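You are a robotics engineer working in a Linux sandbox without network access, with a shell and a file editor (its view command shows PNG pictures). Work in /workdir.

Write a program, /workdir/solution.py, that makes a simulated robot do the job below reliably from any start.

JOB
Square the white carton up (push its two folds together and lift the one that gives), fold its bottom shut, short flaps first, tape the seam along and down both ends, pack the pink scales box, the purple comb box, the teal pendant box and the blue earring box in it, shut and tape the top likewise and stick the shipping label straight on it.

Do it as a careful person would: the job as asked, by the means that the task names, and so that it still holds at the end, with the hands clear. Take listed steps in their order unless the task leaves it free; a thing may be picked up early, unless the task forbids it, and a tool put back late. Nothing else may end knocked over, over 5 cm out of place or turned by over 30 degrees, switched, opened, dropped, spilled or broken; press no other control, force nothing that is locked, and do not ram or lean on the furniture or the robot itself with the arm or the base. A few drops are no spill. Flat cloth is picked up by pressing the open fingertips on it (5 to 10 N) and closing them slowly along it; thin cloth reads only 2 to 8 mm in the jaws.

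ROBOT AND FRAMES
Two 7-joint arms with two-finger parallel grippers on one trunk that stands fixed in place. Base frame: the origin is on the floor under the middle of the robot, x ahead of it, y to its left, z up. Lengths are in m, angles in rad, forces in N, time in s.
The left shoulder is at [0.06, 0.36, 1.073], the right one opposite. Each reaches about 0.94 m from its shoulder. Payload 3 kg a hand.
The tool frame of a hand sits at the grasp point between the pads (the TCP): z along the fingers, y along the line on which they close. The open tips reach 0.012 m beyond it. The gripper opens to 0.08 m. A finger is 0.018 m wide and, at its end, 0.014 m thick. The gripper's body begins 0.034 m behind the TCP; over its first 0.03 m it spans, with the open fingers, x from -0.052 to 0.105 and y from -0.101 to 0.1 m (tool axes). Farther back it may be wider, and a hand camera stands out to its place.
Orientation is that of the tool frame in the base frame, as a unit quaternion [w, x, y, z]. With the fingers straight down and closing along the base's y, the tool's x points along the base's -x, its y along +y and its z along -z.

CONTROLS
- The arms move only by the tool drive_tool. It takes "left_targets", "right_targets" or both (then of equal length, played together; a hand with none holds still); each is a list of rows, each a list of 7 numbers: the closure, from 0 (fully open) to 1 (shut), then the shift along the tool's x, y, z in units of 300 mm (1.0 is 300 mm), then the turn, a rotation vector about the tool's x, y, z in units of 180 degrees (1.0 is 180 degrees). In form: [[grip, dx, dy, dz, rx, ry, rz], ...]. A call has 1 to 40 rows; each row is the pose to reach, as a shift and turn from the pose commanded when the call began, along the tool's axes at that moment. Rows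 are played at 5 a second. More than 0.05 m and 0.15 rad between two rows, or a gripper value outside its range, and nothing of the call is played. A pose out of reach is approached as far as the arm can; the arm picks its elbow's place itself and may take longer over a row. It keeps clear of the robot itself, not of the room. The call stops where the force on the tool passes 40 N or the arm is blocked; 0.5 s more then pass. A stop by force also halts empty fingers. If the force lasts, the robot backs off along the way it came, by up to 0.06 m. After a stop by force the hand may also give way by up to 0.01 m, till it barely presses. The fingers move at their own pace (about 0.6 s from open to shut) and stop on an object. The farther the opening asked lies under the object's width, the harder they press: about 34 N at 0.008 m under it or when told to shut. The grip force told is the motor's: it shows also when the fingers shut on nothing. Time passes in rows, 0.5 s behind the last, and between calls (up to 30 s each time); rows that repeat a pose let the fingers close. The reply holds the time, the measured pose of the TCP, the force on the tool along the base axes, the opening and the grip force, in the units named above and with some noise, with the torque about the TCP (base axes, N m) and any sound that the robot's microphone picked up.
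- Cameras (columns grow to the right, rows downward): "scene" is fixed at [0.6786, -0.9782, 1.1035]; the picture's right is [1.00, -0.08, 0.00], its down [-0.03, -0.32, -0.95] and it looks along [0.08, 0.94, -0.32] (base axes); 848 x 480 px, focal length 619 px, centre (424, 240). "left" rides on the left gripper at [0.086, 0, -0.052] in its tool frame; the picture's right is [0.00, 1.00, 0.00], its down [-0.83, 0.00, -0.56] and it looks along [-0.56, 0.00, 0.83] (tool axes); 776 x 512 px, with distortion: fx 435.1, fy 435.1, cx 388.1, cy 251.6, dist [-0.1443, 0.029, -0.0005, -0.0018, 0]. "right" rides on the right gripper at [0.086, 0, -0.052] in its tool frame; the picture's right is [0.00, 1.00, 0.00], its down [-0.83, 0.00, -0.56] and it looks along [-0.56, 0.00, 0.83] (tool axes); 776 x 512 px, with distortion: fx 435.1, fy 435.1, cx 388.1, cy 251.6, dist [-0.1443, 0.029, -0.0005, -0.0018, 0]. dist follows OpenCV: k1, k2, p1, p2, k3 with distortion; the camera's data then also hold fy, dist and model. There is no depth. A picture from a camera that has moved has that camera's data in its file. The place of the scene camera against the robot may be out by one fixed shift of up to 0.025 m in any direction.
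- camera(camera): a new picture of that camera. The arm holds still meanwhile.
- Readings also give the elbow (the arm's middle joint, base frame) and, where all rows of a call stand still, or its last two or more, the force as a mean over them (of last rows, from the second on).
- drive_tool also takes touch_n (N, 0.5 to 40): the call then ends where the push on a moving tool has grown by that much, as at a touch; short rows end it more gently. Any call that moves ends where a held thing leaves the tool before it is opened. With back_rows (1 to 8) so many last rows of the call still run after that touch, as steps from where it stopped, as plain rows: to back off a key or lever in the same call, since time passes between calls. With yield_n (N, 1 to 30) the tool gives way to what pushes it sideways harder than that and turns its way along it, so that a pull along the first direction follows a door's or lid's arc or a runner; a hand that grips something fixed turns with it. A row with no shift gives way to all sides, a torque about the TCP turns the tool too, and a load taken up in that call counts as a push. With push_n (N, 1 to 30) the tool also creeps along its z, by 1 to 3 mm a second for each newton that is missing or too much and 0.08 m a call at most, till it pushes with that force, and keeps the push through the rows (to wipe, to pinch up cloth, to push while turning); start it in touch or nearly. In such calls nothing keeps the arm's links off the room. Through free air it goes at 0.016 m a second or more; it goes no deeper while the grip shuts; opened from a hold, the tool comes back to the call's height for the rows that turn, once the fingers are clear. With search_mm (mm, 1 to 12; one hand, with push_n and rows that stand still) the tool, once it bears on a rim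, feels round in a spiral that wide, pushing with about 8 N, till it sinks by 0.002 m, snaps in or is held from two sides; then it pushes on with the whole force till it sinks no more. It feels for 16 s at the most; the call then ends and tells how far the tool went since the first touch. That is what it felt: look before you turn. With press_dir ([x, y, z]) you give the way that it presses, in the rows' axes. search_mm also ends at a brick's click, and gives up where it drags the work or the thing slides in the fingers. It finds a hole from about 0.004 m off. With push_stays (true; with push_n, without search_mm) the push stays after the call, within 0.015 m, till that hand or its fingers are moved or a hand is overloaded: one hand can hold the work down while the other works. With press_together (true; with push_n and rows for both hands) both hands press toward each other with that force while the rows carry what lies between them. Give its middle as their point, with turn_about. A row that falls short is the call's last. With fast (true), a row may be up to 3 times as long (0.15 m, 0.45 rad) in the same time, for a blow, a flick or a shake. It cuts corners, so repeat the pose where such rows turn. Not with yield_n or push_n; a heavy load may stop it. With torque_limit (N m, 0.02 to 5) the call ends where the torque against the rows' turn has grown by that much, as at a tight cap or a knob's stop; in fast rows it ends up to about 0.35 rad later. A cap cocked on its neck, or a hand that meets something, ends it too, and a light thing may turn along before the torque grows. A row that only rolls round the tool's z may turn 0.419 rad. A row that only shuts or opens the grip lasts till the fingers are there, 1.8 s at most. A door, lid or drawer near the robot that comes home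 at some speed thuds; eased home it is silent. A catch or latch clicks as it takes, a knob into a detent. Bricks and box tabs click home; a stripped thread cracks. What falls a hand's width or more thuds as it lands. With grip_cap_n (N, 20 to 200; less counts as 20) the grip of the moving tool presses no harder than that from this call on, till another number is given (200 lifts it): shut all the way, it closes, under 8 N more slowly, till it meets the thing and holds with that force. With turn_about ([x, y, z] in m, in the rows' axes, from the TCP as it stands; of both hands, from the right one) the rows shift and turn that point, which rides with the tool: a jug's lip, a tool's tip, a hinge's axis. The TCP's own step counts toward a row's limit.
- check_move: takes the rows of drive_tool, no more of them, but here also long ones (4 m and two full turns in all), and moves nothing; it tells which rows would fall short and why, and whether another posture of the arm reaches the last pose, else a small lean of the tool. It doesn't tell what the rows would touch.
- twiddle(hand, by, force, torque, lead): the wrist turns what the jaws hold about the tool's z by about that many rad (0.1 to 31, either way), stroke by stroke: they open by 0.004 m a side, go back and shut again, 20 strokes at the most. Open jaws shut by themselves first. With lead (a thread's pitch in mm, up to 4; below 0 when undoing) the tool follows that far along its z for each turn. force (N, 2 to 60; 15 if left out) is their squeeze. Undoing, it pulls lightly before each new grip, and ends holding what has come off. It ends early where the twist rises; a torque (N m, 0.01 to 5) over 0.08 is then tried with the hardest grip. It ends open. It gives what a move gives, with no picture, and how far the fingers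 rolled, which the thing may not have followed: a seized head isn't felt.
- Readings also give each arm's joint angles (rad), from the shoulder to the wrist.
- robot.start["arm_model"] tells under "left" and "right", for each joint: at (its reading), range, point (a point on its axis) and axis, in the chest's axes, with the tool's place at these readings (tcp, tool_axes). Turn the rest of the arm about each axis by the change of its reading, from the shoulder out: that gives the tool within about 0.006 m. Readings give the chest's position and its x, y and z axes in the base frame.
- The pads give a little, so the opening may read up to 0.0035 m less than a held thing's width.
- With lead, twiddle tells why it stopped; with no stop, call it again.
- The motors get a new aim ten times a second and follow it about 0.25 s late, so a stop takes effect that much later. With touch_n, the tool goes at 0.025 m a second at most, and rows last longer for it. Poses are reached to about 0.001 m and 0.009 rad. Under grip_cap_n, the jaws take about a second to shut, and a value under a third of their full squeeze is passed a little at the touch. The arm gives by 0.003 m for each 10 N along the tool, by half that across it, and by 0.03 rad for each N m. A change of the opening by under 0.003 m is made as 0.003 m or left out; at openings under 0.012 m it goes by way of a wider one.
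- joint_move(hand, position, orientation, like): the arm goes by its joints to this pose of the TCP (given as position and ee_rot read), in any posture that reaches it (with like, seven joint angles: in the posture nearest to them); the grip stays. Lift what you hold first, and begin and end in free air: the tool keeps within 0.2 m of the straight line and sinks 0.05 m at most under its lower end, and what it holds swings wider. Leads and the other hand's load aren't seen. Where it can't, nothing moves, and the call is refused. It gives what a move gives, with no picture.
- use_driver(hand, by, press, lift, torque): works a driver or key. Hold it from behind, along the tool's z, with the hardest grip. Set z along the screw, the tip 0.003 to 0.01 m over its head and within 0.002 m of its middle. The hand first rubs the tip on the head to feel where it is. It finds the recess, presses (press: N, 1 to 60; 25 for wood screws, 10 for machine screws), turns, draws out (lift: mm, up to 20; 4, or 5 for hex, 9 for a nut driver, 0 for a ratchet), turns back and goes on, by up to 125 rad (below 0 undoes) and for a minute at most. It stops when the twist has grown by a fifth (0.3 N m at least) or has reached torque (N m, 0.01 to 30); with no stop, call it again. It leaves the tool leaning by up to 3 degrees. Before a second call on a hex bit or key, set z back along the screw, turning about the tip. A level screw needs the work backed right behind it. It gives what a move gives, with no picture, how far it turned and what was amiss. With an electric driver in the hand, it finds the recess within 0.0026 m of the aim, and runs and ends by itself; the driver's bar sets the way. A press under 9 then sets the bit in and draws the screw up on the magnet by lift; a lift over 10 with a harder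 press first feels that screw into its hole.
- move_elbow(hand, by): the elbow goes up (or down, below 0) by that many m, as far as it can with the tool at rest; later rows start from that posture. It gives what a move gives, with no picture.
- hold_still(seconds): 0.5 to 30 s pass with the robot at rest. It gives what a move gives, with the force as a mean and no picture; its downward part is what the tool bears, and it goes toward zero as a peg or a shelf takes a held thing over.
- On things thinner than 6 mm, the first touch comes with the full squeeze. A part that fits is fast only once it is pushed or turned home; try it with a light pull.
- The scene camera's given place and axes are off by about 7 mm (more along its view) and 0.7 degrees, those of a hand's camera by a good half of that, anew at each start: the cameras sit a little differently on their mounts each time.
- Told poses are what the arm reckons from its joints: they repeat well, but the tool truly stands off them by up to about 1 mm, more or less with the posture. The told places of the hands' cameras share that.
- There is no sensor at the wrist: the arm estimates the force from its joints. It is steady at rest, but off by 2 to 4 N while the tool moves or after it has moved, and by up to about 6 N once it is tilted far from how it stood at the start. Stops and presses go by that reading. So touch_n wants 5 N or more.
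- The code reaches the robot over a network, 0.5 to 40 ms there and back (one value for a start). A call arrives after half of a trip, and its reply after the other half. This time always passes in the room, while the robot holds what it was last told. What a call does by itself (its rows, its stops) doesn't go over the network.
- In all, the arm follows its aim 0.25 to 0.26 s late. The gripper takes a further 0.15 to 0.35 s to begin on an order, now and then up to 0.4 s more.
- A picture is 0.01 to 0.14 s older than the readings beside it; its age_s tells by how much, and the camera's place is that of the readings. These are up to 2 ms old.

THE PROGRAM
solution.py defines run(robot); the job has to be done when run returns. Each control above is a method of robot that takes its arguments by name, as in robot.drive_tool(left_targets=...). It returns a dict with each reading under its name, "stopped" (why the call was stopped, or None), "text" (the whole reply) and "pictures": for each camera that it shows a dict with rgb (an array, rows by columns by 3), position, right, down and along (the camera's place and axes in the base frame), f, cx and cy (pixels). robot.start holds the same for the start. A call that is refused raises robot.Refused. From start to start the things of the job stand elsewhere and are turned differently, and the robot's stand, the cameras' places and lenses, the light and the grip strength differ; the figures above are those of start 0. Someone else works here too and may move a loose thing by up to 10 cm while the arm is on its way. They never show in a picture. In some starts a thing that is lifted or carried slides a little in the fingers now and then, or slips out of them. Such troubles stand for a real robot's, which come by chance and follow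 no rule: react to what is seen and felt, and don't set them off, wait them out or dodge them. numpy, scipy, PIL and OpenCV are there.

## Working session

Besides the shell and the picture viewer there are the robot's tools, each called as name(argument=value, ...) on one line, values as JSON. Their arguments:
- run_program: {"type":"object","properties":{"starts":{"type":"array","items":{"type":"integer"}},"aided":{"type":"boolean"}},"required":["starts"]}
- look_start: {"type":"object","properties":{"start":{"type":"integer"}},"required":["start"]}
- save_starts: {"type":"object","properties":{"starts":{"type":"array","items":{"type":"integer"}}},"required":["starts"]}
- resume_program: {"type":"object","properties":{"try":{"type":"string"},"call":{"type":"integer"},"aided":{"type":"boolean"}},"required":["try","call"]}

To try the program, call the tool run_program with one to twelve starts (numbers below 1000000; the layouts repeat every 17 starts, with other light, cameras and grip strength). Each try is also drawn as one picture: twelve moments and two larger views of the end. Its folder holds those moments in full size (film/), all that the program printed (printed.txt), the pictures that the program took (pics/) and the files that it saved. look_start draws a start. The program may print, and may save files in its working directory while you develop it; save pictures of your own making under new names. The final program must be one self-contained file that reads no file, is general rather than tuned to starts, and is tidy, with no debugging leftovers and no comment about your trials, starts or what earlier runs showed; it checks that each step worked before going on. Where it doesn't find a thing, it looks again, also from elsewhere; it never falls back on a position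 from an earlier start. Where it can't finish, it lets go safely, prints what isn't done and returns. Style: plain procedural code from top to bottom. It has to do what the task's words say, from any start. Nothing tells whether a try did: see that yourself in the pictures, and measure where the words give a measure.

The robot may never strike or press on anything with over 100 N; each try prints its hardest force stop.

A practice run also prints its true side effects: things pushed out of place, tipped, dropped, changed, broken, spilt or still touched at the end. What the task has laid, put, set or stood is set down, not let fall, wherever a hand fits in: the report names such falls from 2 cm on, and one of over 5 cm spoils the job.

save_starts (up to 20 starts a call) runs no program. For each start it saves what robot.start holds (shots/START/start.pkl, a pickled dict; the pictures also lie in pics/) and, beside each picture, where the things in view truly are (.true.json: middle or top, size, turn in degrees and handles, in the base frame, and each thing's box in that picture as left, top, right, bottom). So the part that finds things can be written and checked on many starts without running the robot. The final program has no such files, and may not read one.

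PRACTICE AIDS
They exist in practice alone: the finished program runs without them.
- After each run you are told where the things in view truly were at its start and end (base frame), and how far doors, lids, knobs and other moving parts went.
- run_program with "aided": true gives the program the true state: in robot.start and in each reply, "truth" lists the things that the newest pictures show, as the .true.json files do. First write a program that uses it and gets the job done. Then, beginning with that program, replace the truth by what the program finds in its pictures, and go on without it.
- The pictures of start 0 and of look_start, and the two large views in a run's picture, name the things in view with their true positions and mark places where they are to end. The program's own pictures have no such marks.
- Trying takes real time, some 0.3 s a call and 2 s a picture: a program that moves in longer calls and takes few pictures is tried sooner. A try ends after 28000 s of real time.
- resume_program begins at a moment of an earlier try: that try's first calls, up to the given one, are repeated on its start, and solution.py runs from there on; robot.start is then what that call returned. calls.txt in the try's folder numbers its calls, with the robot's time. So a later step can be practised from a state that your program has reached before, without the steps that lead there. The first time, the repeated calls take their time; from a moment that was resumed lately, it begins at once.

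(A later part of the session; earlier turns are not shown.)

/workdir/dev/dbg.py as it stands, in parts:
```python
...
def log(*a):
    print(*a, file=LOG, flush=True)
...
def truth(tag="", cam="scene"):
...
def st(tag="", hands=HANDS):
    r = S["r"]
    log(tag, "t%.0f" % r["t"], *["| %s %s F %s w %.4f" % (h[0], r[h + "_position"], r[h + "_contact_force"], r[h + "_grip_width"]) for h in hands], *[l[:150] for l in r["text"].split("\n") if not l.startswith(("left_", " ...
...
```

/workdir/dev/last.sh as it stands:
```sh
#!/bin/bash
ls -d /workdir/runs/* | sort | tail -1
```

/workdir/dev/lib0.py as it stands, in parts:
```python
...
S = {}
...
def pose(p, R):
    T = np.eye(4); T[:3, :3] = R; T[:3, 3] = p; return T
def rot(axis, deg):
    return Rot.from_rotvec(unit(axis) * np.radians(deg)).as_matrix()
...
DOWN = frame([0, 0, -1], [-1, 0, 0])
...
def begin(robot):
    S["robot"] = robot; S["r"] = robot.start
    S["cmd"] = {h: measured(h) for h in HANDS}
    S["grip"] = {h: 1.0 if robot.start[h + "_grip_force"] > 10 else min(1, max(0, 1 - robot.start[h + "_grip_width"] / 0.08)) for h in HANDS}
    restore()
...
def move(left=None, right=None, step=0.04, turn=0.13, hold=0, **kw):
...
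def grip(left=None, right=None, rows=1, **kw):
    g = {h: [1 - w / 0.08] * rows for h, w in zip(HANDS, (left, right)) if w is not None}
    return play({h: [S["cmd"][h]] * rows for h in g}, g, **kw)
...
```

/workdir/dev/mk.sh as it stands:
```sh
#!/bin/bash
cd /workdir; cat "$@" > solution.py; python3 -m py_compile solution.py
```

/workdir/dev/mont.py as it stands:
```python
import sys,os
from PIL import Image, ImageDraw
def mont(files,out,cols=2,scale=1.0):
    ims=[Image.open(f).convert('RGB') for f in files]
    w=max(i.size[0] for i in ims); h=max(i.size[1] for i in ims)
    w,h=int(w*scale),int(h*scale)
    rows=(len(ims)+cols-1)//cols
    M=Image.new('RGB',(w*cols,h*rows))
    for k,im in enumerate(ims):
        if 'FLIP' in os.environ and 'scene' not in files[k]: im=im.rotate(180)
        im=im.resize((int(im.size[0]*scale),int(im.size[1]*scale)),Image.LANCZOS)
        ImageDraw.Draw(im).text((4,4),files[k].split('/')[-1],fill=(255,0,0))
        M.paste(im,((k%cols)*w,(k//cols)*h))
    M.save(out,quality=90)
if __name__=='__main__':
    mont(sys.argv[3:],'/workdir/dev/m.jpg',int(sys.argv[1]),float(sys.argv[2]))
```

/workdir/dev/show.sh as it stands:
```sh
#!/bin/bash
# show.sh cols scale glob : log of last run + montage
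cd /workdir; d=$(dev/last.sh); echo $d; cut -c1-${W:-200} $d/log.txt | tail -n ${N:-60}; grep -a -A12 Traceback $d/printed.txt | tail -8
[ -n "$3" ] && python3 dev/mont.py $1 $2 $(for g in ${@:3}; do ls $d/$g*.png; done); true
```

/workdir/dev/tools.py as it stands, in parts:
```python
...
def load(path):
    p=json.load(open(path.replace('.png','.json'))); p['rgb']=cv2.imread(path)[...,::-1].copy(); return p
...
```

```bash
cd /workdir; cat dev/tools.py dev/kin.py dev/k1.py dev/lay.py; python3 dev/lay.py
```

```text
import numpy as np, cv2, json, pickle
from scipy.spatial.transform import Rotation as Rot
def load(path):
    p=json.load(open(path.replace('.png','.json'))); p['rgb']=cv2.imread(path)[...,::-1].copy(); return p
def proj(p,P):
    P=np.asarray(P,float); d=P-np.asarray(p['position'])
    z=d@np.asarray(p['along']); zz=np.where(z>1e-3,z,np.nan)
    x=d@np.asarray(p['right'])/zz; y=d@np.asarray(p['down'])/zz
    if 'dist' in p:
        k1,k2,p1,p2,k3=p['dist']; r2=x*x+y*y; r2=np.where(r2>2.2,np.nan,r2)
        k=1+k1*r2+k2*r2*r2+k3*r2**3
        x,y=x*k+2*p1*x*y+p2*(r2+2*x*x),y*k+p1*(r2+2*y*y)+2*p2*x*y
    return np.stack([p['cx']+p['f']*x,p['cy']+p.get('fy',p['f'])*y],-1)
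def ray(p,uv):
    uv=np.asarray(uv,float).reshape(-1,1,2)
    K=np.array([[p['f'],0,p['cx']],[0,p.get('fy',p['f']),p['cy']],[0,0,1]])
    n=cv2.undistortPointsIter(uv,K,np.array(p.get('dist',[0]*5),float),None,None,(3,30,1e-9)).reshape(-1,2)
    d=n[:,:1]*p['right']+n[:,1:]*p['down']+np.asarray(p['along'])
    return d/np.linalg.norm(d,axis=1,keepdims=True)
def onz(p,uv,z):
    d=ray(p,uv); o=np.asarray(p['position']); return o+d*((z-o[2])/d[:,2])[:,None]
def tri(obs):
    A=np.zeros((3,3));b=np.zeros(3)
    for p,uv in obs:
        d=ray(p,uv)[0];M=np.eye(3)-np.outer(d,d);A+=M;b+=M@np.asarray(p['position'])
    return np.linalg.solve(A,b)
def ortho(p,z,x0,x1,y0,y1,res):
    xs=np.arange(x1,x0,-res); ys=np.arange(y1,y0,-res)
    X,Y=np.meshgrid(xs,ys,indexing='ij')
    uv=proj(p,np.stack([X,Y,np.full_like(X,z)],-1)); uv=np.nan_to_num(uv,nan=-10).astype(np.float32)
    return cv2.remap(p['rgb'],uv[...,0],uv[...,1],cv2.INTER_LINEAR)
def grid(im,x0,x1,y0,y1,res,g=0.1):
    im=im.copy()
    for x in np.arange(np.ceil(x0/g)*g,x1,g):
        v=int(round((x1-x)/res)); im[min(v,im.shape[0]-1),::3]=(255,0,0); cv2.putText(im,'%.2f'%x,(0,v),0,0.35,(255,255,0))
    for y in np.arange(np.ceil(y0/g)*g,y1,g):
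        u=int(round((y1-y)/res)); im[::3,min(u,im.shape[1]-1)]=(255,0,0); cv2.putText(im,'%.2f'%y,(u,10),0,0.35,(255,255,0))
    return im
def save(path,im): cv2.imwrite(path,np.ascontiguousarray(im[...,::-1]))
def pose(p,R):
    T=np.eye(4);T[:3,:3]=R;T[:3,3]=p;return T
def rot(a,d): return Rot.from_rotvec(np.asarray(a,float)/np.linalg.norm(a)*np.radians(d)).as_matrix()
def plane(p,T,z,x0,x1,y0,y1,res,g=0.02):
    """view of plane z of frame T; x to the right, y up"""
    xs=np.arange(x0,x1,res); ys=np.arange(y1,y0,-res); Xg,Yg=np.meshgrid(xs,ys)
    P=np.stack([Xg,Yg,np.full_like(Xg,z)],-1)@T[:3,:3].T+T[:3,3]
    uv=np.nan_to_num(proj(p,P),nan=-10).astype(np.float32)
    im=cv2.remap(p['rgb'],uv[...,0],uv[...,1],cv2.INTER_CUBIC)
    if g:
        for x in np.arange(np.ceil(x0/g)*g,x1,g):
            u=min(int(round((x-x0)/res)),im.shape[1]-1); im[::4,u]=(255,0,0); cv2.putText(im,'%d'%round(x*1000),(u,10),0,0.35,(0,0,255))
        for y in np.arange(np.ceil(y0/g)*g,y1,g):
            v=min(int(round((y1-y)/res)),im.shape[0]-1); im[v,::4]=(255,0,0); cv2.putText(im,'%d'%round(y*1000),(0,v),0,0.35,(0,0,255))
    return im
import numpy as np, pickle
from scipy.spatial.transform import Rotation as Rot
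ST=pickle.load(open('/workdir/shots/0/start.pkl','rb')); AM=ST['arm_model']; CH=np.array([0,0,1.073])
def rod(a,t):
    K=np.array([[0,-a[2],a[1]],[a[2],0,-a[0]],[-a[1],a[0],0]]); return np.eye(3)+np.sin(t)*K+(1-np.cos(t))*K@K
M={h:dict(at=np.array(m['at']),rng=np.array(m['range']),pt=np.array(m['point'])+CH,ax=np.array([np.array(a)/np.linalg.norm(a) for a in m['axis']]),tcp=np.array(m['tcp'])+CH,R=Rot.from_matrix(np.array(m['tool_axes']).T).as_matrix()) for h,m in AM.items()}
def fk(h,q):
    m=M[h]; R=np.eye(3); t=np.zeros(3); P=[];A=[]
    for i in range(7):
        P.append(R@m['pt'][i]+t); A.append(R@m['ax'][i])
        Ri=rod(m['ax'][i],q[i]-m['at'][i]); t=t+R@(m['pt'][i]-Ri@m['pt'][i]); R=R@Ri
    T=np.eye(4); T[:3,:3]=R@m['R']; T[:3,3]=R@m['tcp']+t
    return T,np.array(P),np.array(A)
def ik(h,T,q,it=60,mid=0.0):
    m=M[h]; q=np.array(q,float); lo,hi=m['rng'].T
    for k in range(it):
        F,P,A=fk(h,q)
        e=np.r_[T[:3,3]-F[:3,3],0.3*Rot.from_matrix(T[:3,:3]@F[:3,:3].T).as_rotvec()]
        if np.linalg.norm(e)<2e-4 and k>2: break
        J=np.vstack([np.cross(A,F[:3,3]-P).T,0.3*A.T])
        n=np.linalg.norm(e); e2=e*min(1,0.08/max(n,1e-9))
        w=np.ones(7)
        for _ in range(3):
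            Jw=J*w; Ji=Jw.T@np.linalg.inv(Jw@Jw.T+1e-4*np.eye(6)); dq=w*(Ji@e2)
            bad=((q+dq<lo)|(q+dq>hi))&(w>0)
            if not bad.any(): break
            w[bad]=0
        s=(q-(lo+hi)/2)/((hi-lo)/2); g=-mid*s**5
        dq+=g-np.linalg.pinv(J,1e-3)@(J@g)
        q=np.clip(q+dq,lo,hi)
    return q,np.linalg.norm(e)
def between(A,B,s):
    w=Rot.from_matrix(A[:3,:3].T@B[:3,:3]).as_rotvec(); T=np.eye(4)
    T[:3,3]=A[:3,3]+s*(B[:3,3]-A[:3,3]); T[:3,:3]=A[:3,:3]@Rot.from_rotvec(s*w).as_matrix(); return T
def follow(h,Ts,q=None,verbose=True):
    q=M[h]['at'] if q is None else q; out=[]
    for T in Ts:
        A=fk(h,q)[0]; worst=0
        n=int(max(np.linalg.norm(A[:3,3]-T[:3,3])/0.05,Rot.from_matrix(A[:3,:3].T@T[:3,:3]).magnitude()/0.2))+1
        for i in range(n):
            q,e=ik(h,between(A,T,(i+1)/n),q,25,0.15); worst=max(worst,e)
        lo,hi=M[h]['rng'].T
        if verbose: print(h,np.round(T[:3,3],3),'err %.3f worst %.3f'%(e,worst),np.round(q,2),'margin %.2f j%d'%(np.minimum(q-lo,hi-q).min(),np.minimum(q-lo,hi-q).argmin()+1))
        out.append((q,e))
    return out
if __name__=='__main__':
    print(fk('left',[0.298, 0.862, 0.077, 1.127, -0.065, 1.159, 0.374])[0])
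    print(fk('right',[0.485, 0.585, -0.239, 1.733, -0.358, 0.215, 0.656])[0])
import sys; sys.path.insert(0,'dev')
exec(open('dev/lib0.py').read()); X,Y,Z=np.eye(3)
import kin
np.set_printoptions(suppress=True)
for yw in (-0.15,-0.175):
  for s,t in ((1,0),(-1,0),(-1,10)):
    R=rot(X,-t)@rot(Z,90*s)@DOWN
    y=yw+s*(0.028+t*0.0011)
    print(yw,s,t,R[:,0].round(2),R[:,2].round(2))
    kin.follow('left',[pose([0.6,0.1,0.98],R),pose([0.645,y,0.98],R),pose([0.645,y,0.77],R)])
import json,glob,numpy as np
L={}
for s in range(17):
    T={}
    for f in glob.glob('/workdir/shots/%d/pics/*.true.json'%s):
        d=json.load(open(f)); d=d if isinstance(d,list) else d.get('things',d)
        for t in d: T[t['name']]=t
    L[s]=T
if __name__=='__main__':
    for s,T in L.items():
        print(s,*['%s(%.2f,%.2f,%d)'%(k.split()[0][:3] if 'gun' not in k else 'GUN',*T[k]['centre'][:2],T[k]['yaw']) for k in ['white carton','pink scales box','purple comb box','teal pendant box','blue earring box','shipping label','teal tape gun'] if k in T])
0 whi(0.72,-0.22,-93) pin(0.70,-0.01,-88) pur(0.78,0.02,-83) tea(0.61,0.01,-93) blu(0.68,0.17,101) shi(0.90,0.11,-62)
1 whi(0.72,-0.20,-86) pin(0.76,0.23,-58) pur(0.76,0.06,-134) tea(0.66,0.13,80) blu(0.90,0.21,-23) shi(0.90,0.03,-85)
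2 whi(0.71,-0.20,-104) pin(0.79,0.20,79) pur(0.60,0.10,98) tea(0.62,0.26,-76) blu(0.69,0.16,74) shi(0.82,0.06,-85)
3 whi(0.70,-0.07,-77) pin(0.66,0.13,73) pur(0.78,0.17,-70) tea(0.65,0.26,-80) blu(0.85,0.35,-12) shi(0.89,0.13,-108)
4 whi(0.70,-0.07,-70) pin(0.74,0.23,157) pur(0.67,0.41,21) tea(0.62,0.28,9) blu(0.86,0.37,-175) shi(0.88,0.16,-95)
5 whi(0.67,-0.08,-73) pin(0.61,0.12,-85) pur(0.73,0.16,64) tea(0.65,0.28,-78) blu(0.83,0.33,131) shi(0.88,0.14,-112)
6 whi(0.72,-0.16,-72) pin(0.59,0.13,-123) pur(0.71,0.10,-136) tea(0.58,0.25,39) blu(0.77,0.28,155) shi(0.85,0.10,-79)
7 whi(0.71,-0.14,-79) pin(0.65,0.14,-103) pur(0.77,0.08,-65) tea(0.75,0.35,76) blu(0.70,0.25,120) shi(0.88,0.09,-85)
8 whi(0.72,-0.18,-95) pin(0.65,0.15,-100) pur(0.62,0.03,15) tea(0.73,0.29,44) blu(0.77,0.16,-94) shi(0.75,0.04,-97)
9 whi(0.72,-0.07,-90) pin(0.59,0.12,176) pur(0.72,0.17,80) tea(0.59,0.36,-85) blu(0.72,0.35,147) shi(0.83,0.17,-90)
10 whi(0.72,-0.20,-94) pin(0.60,0.05,-87) pur(0.71,0.07,89) tea(0.66,0.18,-173) blu(0.76,0.23,73) shi(0.83,0.07,-90)
11 whi(0.71,-0.22,-78) pin(0.61,0.03,180) pur(0.76,0.02,102) tea(0.61,0.19,171) blu(0.72,0.17,167) shi(0.88,0.05,-106)
12 whi(0.69,-0.18,-94) pin(0.61,0.03,-99) pur(0.71,0.06,-99) tea(0.79,0.21,-6) blu(0.64,0.20,-99) shi(0.85,0.05,-98)
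13 whi(0.72,-0.17,-90) pin(0.59,0.01,118) pur(0.75,0.04,99) tea(0.63,0.27,-136) blu(0.61,0.16,-46) shi(0.83,0.07,-90)
14 whi(0.72,-0.17,-90) pin(0.59,0.17,-169) pur(0.67,0.04,9) tea(0.80,0.19,31) blu(0.71,0.23,7) shi(0.83,0.07,-90)
15 whi(0.74,-0.17,-83) pin(0.60,0.04,-85) pur(0.68,0.07,-91) tea(0.60,0.25,89) blu(0.70,0.21,18) shi(0.84,0.08,-101)
16 whi(0.71,-0.13,-75) pin(0.65,0.14,-4) pur(0.77,0.14,174) tea(0.65,0.25,67) blu(0.74,0.23,-98) shi(0.91,0.11,-121)
```

View /workdir/start0/pics/000_scene.png

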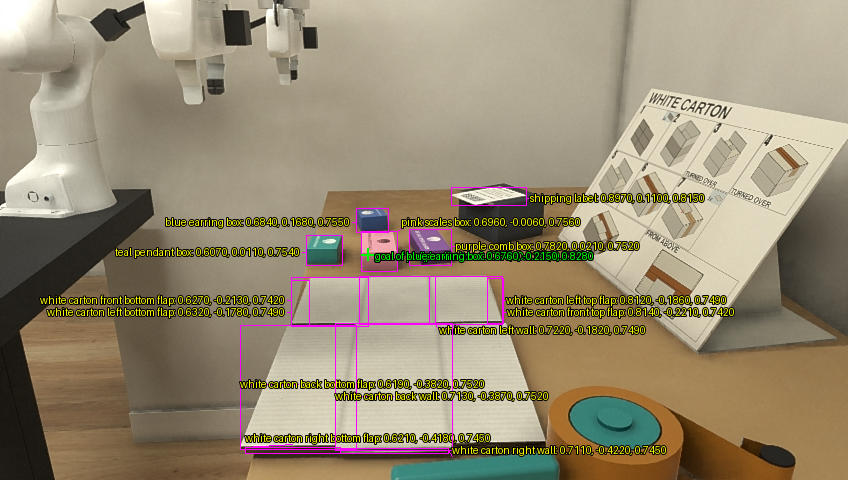

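```bash
cd /workdir; cat runs/034_start9/log.txt | cut -c1-220; ls runs/034_start9; tail -5 runs/034_start9/calls.txt | cut -c1-200; python3 -c "
import json,glob
f=sorted(glob.glob('runs/034_start9/v*.json'))
d=json.load(open(f[3]));
for t in d['truth']: print(json.dumps(t)[:330])
"
```

```text
restored 313.4 313.5
turned t319 | l [0.6662, -0.0432, 0.8302] F [-1.8, 10.0, -0.3] w 0.0697 | r [0.6652, -0.2495, 0.8299] F [-0.5, -8.3, 0.1] w 0.0700
  #1 turned [0.65, -0.06, 0.792] yaw 0.0 tilt 90 Bb=90.3 Bt=1.5 ft=1.5 lt=1.2 lw=91.0 gun [0.735, -0.474, 0.769] 2.0 0
down t320 | l [0.666, -0.0429, 0.8281] F [-1.6, 8.8, 0.4] w 0.0697 | r [0.6655, -0.2492, 0.8286] F [-0.8, -7.9, -0.4] w 0.0700
  #2 down [0.65, -0.06, 0.792] yaw 0.0 tilt 90 Bb=90.3 Bt=1.5 ft=1.5 lt=1.2 lw=91.0 gun [0.735, -0.474, 0.769] 2.0 0
  #3 free [0.65, -0.059, 0.792] yaw 0.0 tilt 90 Bb=90.3 Bt=1.5 ft=1.5 lt=1.2 lw=91.0 gun [0.735, -0.474, 0.769] 2.0 0
  #4 up [0.65, -0.059, 0.792] yaw 0.0 tilt 90 Bb=90.3 Bt=1.5 ft=1.5 lt=1.2 lw=91.0 gun [0.735, -0.474, 0.769] 2.0 0
  #5 label [0.65, -0.059, 0.792] yaw 0.0 tilt 90 Bb=90.3 Bt=1.5 ft=1.5 lt=1.2 lw=91.0 gun [0.735, -0.474, 0.769] 2.0 0
  #6 label [0.65, -0.059, 0.792] yaw 0.0 tilt 90 Bt=1.5 fb=90.3 ft=1.5 lt=1.2 lw=91.0 gun [0.735, -0.474, 0.769] 2.0 0
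calls.txt
film
film.png
log.txt
pics
printed.txt
solution.py
trace.pkl
v001_scene_turned.json
v001_scene_turned.png
v002_scene_down.json
v002_scene_down.png
v003_scene_free.json
v003_scene_free.png
v004_scene_up.json
v004_scene_up.png
v005_left_label.json
v005_left_label.png
v006_left_label.json
v006_left_label.png
200 328.9 s drive_tool
201 328.9 s camera
202 331.1 s drive_tool
203 331.1 s camera
204 334.3 s drive_tool
{"name": "white carton", "centre": [0.65, -0.059, 0.792], "size": [0.24, 0.101, 0.004], "yaw": 0.0, "tilt": 90, "foot_top_z": [0.742, 0.843]}
{"name": "pink scales box", "centre": [0.586, 0.123, 0.756], "size": [0.1, 0.055, 0.032], "yaw": 176.0, "tilt": 0, "foot_top_z": [0.74, 0.772]}
{"name": "teal pendant box", "centre": [0.59, 0.364, 0.754], "size": [0.07, 0.05, 0.028], "yaw": -85.0, "tilt": 0, "foot_top_z": [0.74, 0.768]}
{"name": "blue earring box", "centre": [0.723, 0.354, 0.755], "size": [0.055, 0.05, 0.03], "yaw": 147.0, "tilt": 0, "foot_top_z": [0.74, 0.77]}
{"name": "white carton front top flap", "centre": [0.65, -0.06, 0.886], "handles": [[0.65, -0.061, 0.921]], "moves": "turns", "axis": [1.0, 0.0, 0.0], "pivot": [0.65, -0.059, 0.843], "now": 1.5, "shut_open": [90.0, 0.0]}
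{"name": "white carton back top flap", "centre": [0.647, -0.232, 0.886], "handles": [[0.647, -0.231, 0.921]], "moves": "turns", "axis": [-1.0, 0.0, 0.0], "pivot": [0.648, -0.233, 0.843], "now": 1.5, "shut_open": [90.0, 0.0]}
{"name": "white carton back wall", "centre": [0.648, -0.233, 0.792], "moves": "turns", "axis": [0.0, 0.0, -1.0], "pivot": [0.767, -0.231, 0.792], "now": 89.0, "shut_open": [90.0, 0.0]}
{"name": "white carton right top flap", "centre": [0.771, -0.146, 0.882], "handles": [[0.771, -0.146, 0.917]], "moves": "turns", "axis": [-0.01, -1.0, 0.0], "pivot": [0.771, -0.146, 0.839], "now": -0.1, "shut_open": [90.0, 0.0]}
{"name": "white carton left top flap", "centre": [0.528, -0.147, 0.882], "handles": [[0.529, -0.147, 0.917]], "moves": "turns", "axis": [0.01, 1.0, 0.0], "pivot": [0.527, -0.147, 0.839], "now": 1.2, "shut_open": [90.0, 0.0]}
{"name": "teal tape gun", "centre": [0.735, -0.474, 0.769], "size": [0.307, 0.125, 0.058], "yaw": 2.0, "tilt": 0, "foot_top_z": [0.74, 0.798], "handles": [[0.642, -0.495, 0.769]]}
{"name": "white carton back bottom flap", "centre": [0.647, -0.19, 0.742], "handles": [[0.686, -0.155, 0.742]], "moves": "turns", "axis": [1.0, 0.0, 0.0], "pivot": [0.648, -0.233, 0.742], "now": 90.3, "shut_open": [90.0, 0.0]}
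{"name": "white carton left wall", "centre": [0.527, -0.147, 0.792], "moves": "turns", "axis": [0.0, 0.0, -1.0], "pivot": [0.527, -0.232, 0.792], "now": 91.0, "shut_open": [90.0, 0.0]}
```

```bash
cd /workdir; cat > dev/s5.py <<'EOF'
def yawed(p, yaw, lean=0):
    return pose(p, rot(Z, yaw) @ DOWN @ rot(Y, lean))
def swing(a, b, ya, yb, la=0, lb=0, n=8):
    return [yawed(np.asarray(a) + s * (np.asarray(b) - a), ya + s * (yb - ya), la + s * (lb - la)) for s in np.linspace(0, 1, n + 1)[1:]]
def pack(K, t, side, yc, floor, at_yaw):
    """side=+1: TCP on the carton's +y side; yc: where the box's middle is to be."""
    c = np.array(t["centre"]); L, W, Hh = t["size"]
    yaw = (t["yaw"] + 90 + 20) % 180 - 90 - 20
    off = side * (side * 0.028 - yc)            # TCP is this far from the middle, away from the camera
    p = c + rot(Z, yaw) @ [off, 0, 0]; p[2] = 0.74 + Hh - 0.006
    grip(left=min(0.08, W + 0.016))
    move(left=swing(S["cmd"]["left"][:3, 3], [p[0], p[1], 0.98], at_yaw, yaw))
    move(left=yawed(p + [0, 0, 0.04], yaw)); move(left=yawed(p, yaw), step=0.01, hold=2); st("at", ["left"])
    grip(left=0, grip_cap_n=20); st("grip", ["left"])
    move(left=yawed([p[0], p[1], 0.98], yaw), hold=3); st("up", ["left"])
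    q = (K @ [0, side * 0.028, 0, 1])[:3]; q[2] = 0.98
    move(left=swing([p[0], p[1], 0.98], q, yaw, side * 90), hold=2); st("over", ["left"]); log(S["r"]["left_joint angles"]); truth("over")
    q[2] = floor + Hh - 0.006
    move(left=yawed(q + [0, 0, 0.008], side * 90), step=0.015, hold=2); st("in", ["left"]); log(S["r"]["left_joint angles"]); truth("in"); truth("in", "left")
    move(left=yawed(q + [0, 0, 0.001], side * 90), step=0.003, hold=2); st("down", ["left"])
    grip(left=W + 0.012)
    q[2] = 0.98; move(left=yawed(q, side * 90), step=0.02); T = truth("out", "left")
    log(T.get(t["name"]))
    return side * 90
EOF
cat > dev/p.py <<'EOF'
def run(robot):
    begin(robot)
    T = truth("a")
    K = pose([0.649, -0.146, 0.74], np.eye(3))
    y = pack(K, T["pink scales box"], -1, -0.005, 0.747, 0)
    y = pack(K, T["purple comb box"], -1, -0.005, 0.779, y)
    y = pack(K, T["teal pendant box"], 1, 0.028, 0.803, y)
    y = pack(K, T["blue earring box"], -1, -0.038, 0.803, y)
    move(left=yawed([0.6, 0.0, 1.05], -90)); truth("end", "left")
EOF
dev/mk.sh dev/lib0.py dev/dbg.py dev/s[1-5].py dev/p.py
```

```text
(no output)
```

resume_program(try="034_start9", call=204, aided=true)

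```text
start 9: the program crashed; ended at 360 s after 16 calls; force stops 1, the hardest at 40 N; side effects: none; picture: runs/035_start9/film.png
truly, at the start (base frame, m): white carton middle [0.725, -0.065, 0.742], turned -90.0 degrees; pink scales box middle [0.586, 0.123, 0.756], turned 176.0 degrees; white carton inside top [0.68, -0.065, 0.828], turned -90.0 degrees; purple comb box middle [0.718, 0.169, 0.752], turned 80.0 degrees; teal pendant box middle [0.59, 0.364, 0.754], turned -85.0 degrees; blue earring box middle [0.723, 0.354, 0.755], turned 147.0 degrees; shipping label middle [0.83, 0.17, 0.815], turned -90.0 degrees; white carton back bottom flap middle [0.631, -0.235, 0.752], turned to 0.0 degrees (shut 90.0, open 0.0); white carton right bottom flap middle [0.635, -0.27, 0.745], turned to -0.0 degrees (shut 90.0, open 0.0); white carton front bottom flap middle [0.631, -0.065, 0.742], turned to 0.0 degrees (shut 90.0, open 0.0); white carton left bottom flap middle [0.635, -0.03, 0.749], turned to 0.0 degrees (shut 90.0, open 0.0); white carton back wall middle [0.725, -0.235, 0.752], turned to 178.0 degrees (shut 90.0, open 0.0); white carton right wall middle [0.725, -0.271, 0.745], turned to 2.0 degrees (shut 90.0, open 0.0); white carton left wall middle [0.725, -0.03, 0.749], turned to 2.0 degrees (shut 90.0, open 0.0); white carton back top flap middle [0.819, -0.235, 0.752], turned to 0.0 degrees (shut 90.0, open 0.0); white carton right top flap middle [0.815, -0.27, 0.745], turned to -0.0 degrees (shut 90.0, open 0.0)
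truly, at the end (base frame, m): white carton middle [0.65, -0.059, 0.792], turned 0.0 degrees; pink scales box middle [0.606, 0.17, 0.756], turned 174.0 degrees; white carton inside top [0.65, -0.146, 0.748], turned 0.0 degrees; teal pendant box middle [0.59, 0.364, 0.754], turned -85.0 degrees; blue earring box middle [0.723, 0.354, 0.755], turned 147.0 degrees; white carton back top flap middle [0.647, -0.232, 0.886], turned to 1.5 degrees (shut 90.0, open 0.0); white carton front top flap middle [0.65, -0.06, 0.886], turned to 1.5 degrees (shut 90.0, open 0.0); white carton left top flap middle [0.528, -0.147, 0.882], turned to 1.2 degrees (shut 90.0, open 0.0); white carton right top flap middle [0.771, -0.146, 0.882], turned to -0.1 degrees (shut 90.0, open 0.0); white carton back wall middle [0.648, -0.233, 0.792], turned to 89.0 degrees (shut 90.0, open 0.0); white carton left wall middle [0.527, -0.147, 0.792], turned to 91.0 degrees (shut 90.0, open 0.0); white carton right wall middle [0.771, -0.146, 0.792], turned to 91.0 degrees (shut 90.0, open 0.0); white carton back bottom flap middle [0.647, -0.19, 0.742], turned to 90.3 degrees (shut 90.0, open 0.0); white carton left bottom flap middle [0.57, -0.147, 0.746], turned to 90.6 degrees (shut 90.0, open 0.0); white carton right bottom flap middle [0.728, -0.145, 0.746], turned to 91.0 degrees (shut 90.0, open 0.0); white carton front bottom flap middle [0.65, -0.102, 0.742], turned to 90.3 degrees (shut 90.0, open 0.0)
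truly, parts that move: white carton back bottom flap turns from 90 (shut) to 0 (open) degrees: 0 at the start, 0 to 90.3 on the way, 90.3 at the end; white carton right bottom flap turns from 90 (shut) to 0 (open) degrees: -0 at the start, -0 to 91 on the way, 91 at the end; white carton front bottom flap turns from 90 (shut) to 0 (open) degrees: 0 at the start, 0 to 90.3 on the way, 90.3 at the end; white carton left bottom flap turns from 90 (shut) to 0 (open) degrees: 0 at the start, 0 to 90.6 on the way, 90.6 at the end; white carton back wall turns from 90 (shut) to 0 (open) degrees: 178 at the start, 89 to 178 on the way, 89 at the end; white carton right wall turns from 90 (shut) to 0 (open) degrees: 2 at the start, 2 to 91 on the way, 91 at the end; white carton left wall turns from 90 (shut) to 0 (open) degrees: 2 at the start, 2 to 91 on the way, 91 at the end; white carton back top flap turns from 90 (shut) to 0 (open) degrees: 0 at the start, 0 to 1.5 on the way, 1.5 at the end
Traceback (most recent call last):
  File "solution.py", line 264, in run
    y = pack(K, T["purple comb box"], -1, -0.005, 0.779, y)
                ~^^^^^^^^^^^^^^^^^^^
KeyError: 'purple comb box'
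```

```bash
cd /workdir; N=90 W=230 dev/show.sh 4 0.5 v0
```

```text
/workdir/runs/035_start9
restored 334.3 334.3
  #1 a [0.65, -0.059, 0.792] yaw 0.0 tilt 90 Bb=90.3 Bt=1.5 ft=1.5 lt=1.2 lw=91.0 gun [0.735, -0.474, 0.769] 2.0 0
   STOP ['stopped in row 4 (left hand): the force on the tool passed its limit at 40 N (the readings are from after the stop); the commanded pose is now the measured one']
at t341 | l [0.6083, 0.1201, 0.7839] F [0.4, -0.1, 2.0] w 0.0697 stops so far: 1, the hardest at 40 N stopped in row 4 (left hand): the force on the tool passed its limit at 40 N (the readings are from after the stop); the command
grip t344 | l [0.608, 0.12, 0.7841] F [0.3, 0.1, -0.1] w 0.0000 stops so far: 1, the hardest at 40 N
up t346 | l [0.6083, 0.1217, 0.9804] F [-0.1, 1.3, 1.5] w 0.0000 stops so far: 1, the hardest at 40 N
over t351 | l [0.6482, -0.1737, 0.9803] F [0.8, 1.0, 0.2] w 0.0000 stops so far: 1, the hardest at 40 N
[0.461, 1.194, 0.883, 0.599, -0.801, 1.548, -0.661]
  #2 over [0.65, -0.059, 0.792] yaw 0.0 tilt 90 Bb=90.3 Bt=1.5 ft=1.5 lt=1.2 lw=91.0 gun [0.735, -0.474, 0.769] 2.0 0
in t354 | l [0.6483, -0.1742, 0.7816] F [0.4, 1.2, 1.3] w 0.0000 stops so far: 1, the hardest at 40 N
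[0.447, 1.412, 0.77, 0.7, -0.815, 1.232, -0.63]
  #3 in [0.65, -0.059, 0.792] yaw 0.0 tilt 90 Bb=90.3 Bt=1.5 ft=1.5 lt=1.2 lw=91.0 gun [0.735, -0.474, 0.769] 2.0 0
  #4 in None yaw None tilt None Bb=90.3 Bt=1.5 fb=90.3 ft=1.5 lb=90.6 lt=1.2 lw=91.0 rb=91.0 gun [0.735, -0.474, 0.769] 2.0 0
down t356 | l [0.6485, -0.1741, 0.7749] F [1.3, -0.1, 1.2] w 0.0000 stops so far: 1, the hardest at 40 N
  #5 out None yaw None tilt None Bb=90.3 Bt=1.5 fb=90.3 ft=1.5 lb=90.6 lt=1.2 lw=91.0 rb=91.0 gun [0.735, -0.474, 0.769] 2.0 0
{'name': 'pink scales box', 'centre': [0.606, 0.17, 0.756], 'size': [0.1, 0.055, 0.032], 'yaw': 174.0, 'tilt': 0, 'foot_top_z': [0.74, 0.772]}
  File "<frozen runpy>", line 203, in _run_module_as_main
  File "<frozen runpy>", line 88, in _run_code
  File "solution.py", line 264, in run
    y = pack(K, T["purple comb box"], -1, -0.005, 0.779, y)
                ~^^^^^^^^^^^^^^^^^^^
KeyError: 'purple comb box'
```

View /workdir/dev/m.jpg

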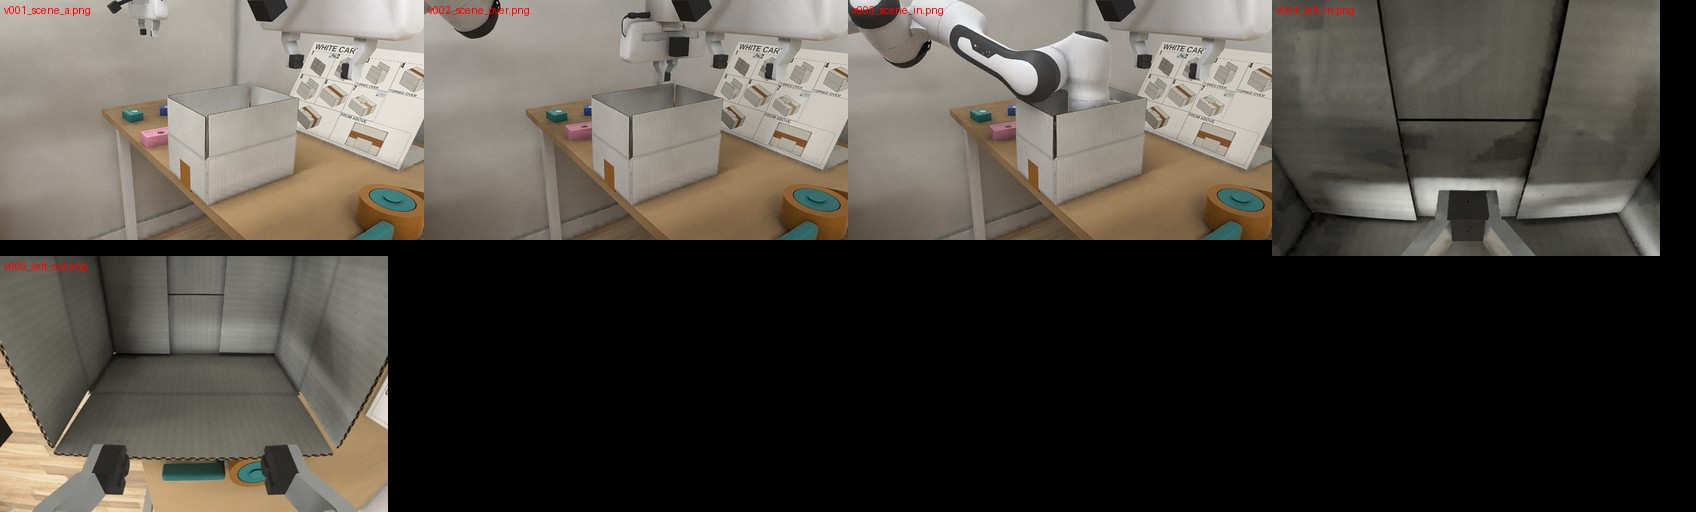

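```bash
cd /workdir
cat > dev/s5.py <<'EOF'
def yawed(p, yaw, lean=0):
    return pose(p, rot(Z, yaw) @ DOWN @ rot(Y, lean))
def swing(a, b, ya, yb, la=0, lb=0, n=8):
    return [yawed(np.asarray(a) + s * (np.asarray(b) - a), ya + s * (yb - ya), la + s * (lb - la)) for s in np.linspace(0, 1, n + 1)[1:]]
def pack(K, name, c, side, yc, floor, at_yaw):
    """side=+1: TCP on the carton's +y side; yc: where the box's middle is to be."""
    move(left=swing(S["cmd"]["left"][:3, 3], [c[0], c[1], 0.98], at_yaw, 0)); at_yaw = 0
    last = None
    for z in (0.98, 0.90, 0.86, 0.83, 0.81):
        t = truth("look", "left")[name]; log(t)
        c = np.array(t["centre"]); L, W, Hh = t["size"]
        yaw = (t["yaw"] + 90 + 20) % 180 - 90 - 20
        off = side * (side * 0.028 - yc)            # TCP is this far from the middle, away from the camera
        p = c + rot(Z, yaw) @ [off, 0, 0]; p[2] = 0.74 + Hh - 0.006
        move(left=swing(S["cmd"]["left"][:3, 3], [p[0], p[1], z], at_yaw, yaw, n=4)); at_yaw = yaw
    grip(left=min(0.08, W + 0.016))
    move(left=yawed(p, yaw), step=0.005, hold=2, touch_n=6); st("at", ["left"])
    grip(left=0, grip_cap_n=20); st("grip", ["left"])
    move(left=yawed([p[0], p[1], 0.98], yaw), hold=3); st("up", ["left"])
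    q = (K @ [0, side * 0.028, 0, 1])[:3]; q[2] = 0.98
    move(left=swing([p[0], p[1], 0.98], q, yaw, side * 90), hold=2); st("over", ["left"]); log(S["r"]["left_joint angles"]); truth("over")
    q[2] = floor + Hh - 0.006
    move(left=yawed(q + [0, 0, 0.008], side * 90), step=0.015, hold=2); st("in", ["left"]); log(S["r"]["left_joint angles"]); truth("in"); truth("in", "left")
    move(left=yawed(q + [0, 0, 0.001], side * 90), step=0.003, hold=2); st("down", ["left"])
    grip(left=W + 0.012)
    q[2] = 0.98; move(left=yawed(q, side * 90), step=0.02); T = truth("out", "left")
    log(T.get(name))
    return side * 90
EOF
cat > dev/p.py <<'EOF'
def run(robot):
    begin(robot)
    K = pose([0.649, -0.146, 0.74], np.eye(3))
    y = pack(K, "pink scales box", (0.586, 0.123), -1, -0.005, 0.747, 0)
    y = pack(K, "purple comb box", (0.718, 0.169), -1, -0.005, 0.779, y)
    y = pack(K, "teal pendant box", (0.59, 0.364), 1, 0.028, 0.803, y)
    y = pack(K, "blue earring box", (0.723, 0.354), -1, -0.038, 0.803, y)
    move(left=yawed([0.6, 0.0, 1.05], -90)); truth("end", "left")
EOF
dev/mk.sh dev/lib0.py dev/dbg.py dev/s[1-5].py dev/p.py
```

```text
(no output)
```

resume_program(try="034_start9", call=204, aided=true)

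```text
start 9: the program ran to its end; ended at 472 s after 98 calls; force stops 0; side effects: blue earring box was let fall 2 cm into its place; picture: runs/036_start9/film.png
truly, at the start (base frame, m): white carton middle [0.725, -0.065, 0.742], turned -90.0 degrees; pink scales box middle [0.586, 0.123, 0.756], turned 176.0 degrees; white carton inside top [0.68, -0.065, 0.828], turned -90.0 degrees; purple comb box middle [0.718, 0.169, 0.752], turned 80.0 degrees; teal pendant box middle [0.59, 0.364, 0.754], turned -85.0 degrees; blue earring box middle [0.723, 0.354, 0.755], turned 147.0 degrees; shipping label middle [0.83, 0.17, 0.815], turned -90.0 degrees; white carton back bottom flap middle [0.631, -0.235, 0.752], turned to 0.0 degrees (shut 90.0, open 0.0); white carton right bottom flap middle [0.635, -0.27, 0.745], turned to -0.0 degrees (shut 90.0, open 0.0); white carton front bottom flap middle [0.631, -0.065, 0.742], turned to 0.0 degrees (shut 90.0, open 0.0); white carton left bottom flap middle [0.635, -0.03, 0.749], turned to 0.0 degrees (shut 90.0, open 0.0); white carton back wall middle [0.725, -0.235, 0.752], turned to 178.0 degrees (shut 90.0, open 0.0); white carton right wall middle [0.725, -0.271, 0.745], turned to 2.0 degrees (shut 90.0, open 0.0); white carton left wall middle [0.725, -0.03, 0.749], turned to 2.0 degrees (shut 90.0, open 0.0); white carton back top flap middle [0.819, -0.235, 0.752], turned to 0.0 degrees (shut 90.0, open 0.0); white carton right top flap middle [0.815, -0.27, 0.745], turned to -0.0 degrees (shut 90.0, open 0.0)
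truly, at the end (base frame, m): white carton middle [0.65, -0.059, 0.792], turned 0.0 degrees; blue earring box middle [0.648, -0.184, 0.791], turned 90.0 degrees; white carton front top flap middle [0.65, -0.06, 0.886], turned to 1.5 degrees (shut 90.0, open 0.0); white carton left top flap middle [0.528, -0.147, 0.882], turned to 1.2 degrees (shut 90.0, open 0.0); white carton right top flap middle [0.771, -0.146, 0.882], turned to -0.1 degrees (shut 90.0, open 0.0); white carton back top flap middle [0.647, -0.232, 0.886], turned to 1.5 degrees (shut 90.0, open 0.0); white carton left wall middle [0.527, -0.147, 0.792], turned to 91.0 degrees (shut 90.0, open 0.0); white carton left bottom flap middle [0.57, -0.147, 0.746], turned to 90.4 degrees (shut 90.0, open 0.0); white carton right wall middle [0.771, -0.146, 0.792], turned to 91.0 degrees (shut 90.0, open 0.0); teal tape gun middle [0.735, -0.474, 0.769], turned 2.0 degrees; white carton back wall middle [0.647, -0.233, 0.792], turned to 89.0 degrees (shut 90.0, open 0.0); white carton right bottom flap middle [0.727, -0.145, 0.746], turned to 90.6 degrees (shut 90.0, open 0.0); white carton back bottom flap middle [0.647, -0.19, 0.742], turned to 90.3 degrees (shut 90.0, open 0.0); label feeder middle [0.856, 0.17, 0.777], turned -90.0 degrees
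truly, parts that move: white carton back bottom flap turns from 90 (shut) to 0 (open) degrees: 0 at the start, 0 to 90.3 on the way, 90.3 at the end; white carton right bottom flap turns from 90 (shut) to 0 (open) degrees: -0 at the start, -0 to 91 on the way, 90.6 at the end; white carton front bottom flap turns from 90 (shut) to 0 (open) degrees: 0 at the start, 0 to 90.3 on the way, 90.3 at the end; white carton left bottom flap turns from 90 (shut) to 0 (open) degrees: 0 at the start, 0 to 90.6 on the way, 90.4 at the end; white carton back wall turns from 90 (shut) to 0 (open) degrees: 178 at the start, 89 to 178 on the way, 89 at the end; white carton right wall turns from 90 (shut) to 0 (open) degrees: 2 at the start, 2 to 91 on the way, 91 at the end; white carton left wall turns from 90 (shut) to 0 (open) degrees: 2 at the start, 2 to 91 on the way, 91 at the end; white carton back top flap turns from 90 (shut) to 0 (open) degrees: 0 at the start, 0 to 1.5 on the way, 1.5 at the end
```

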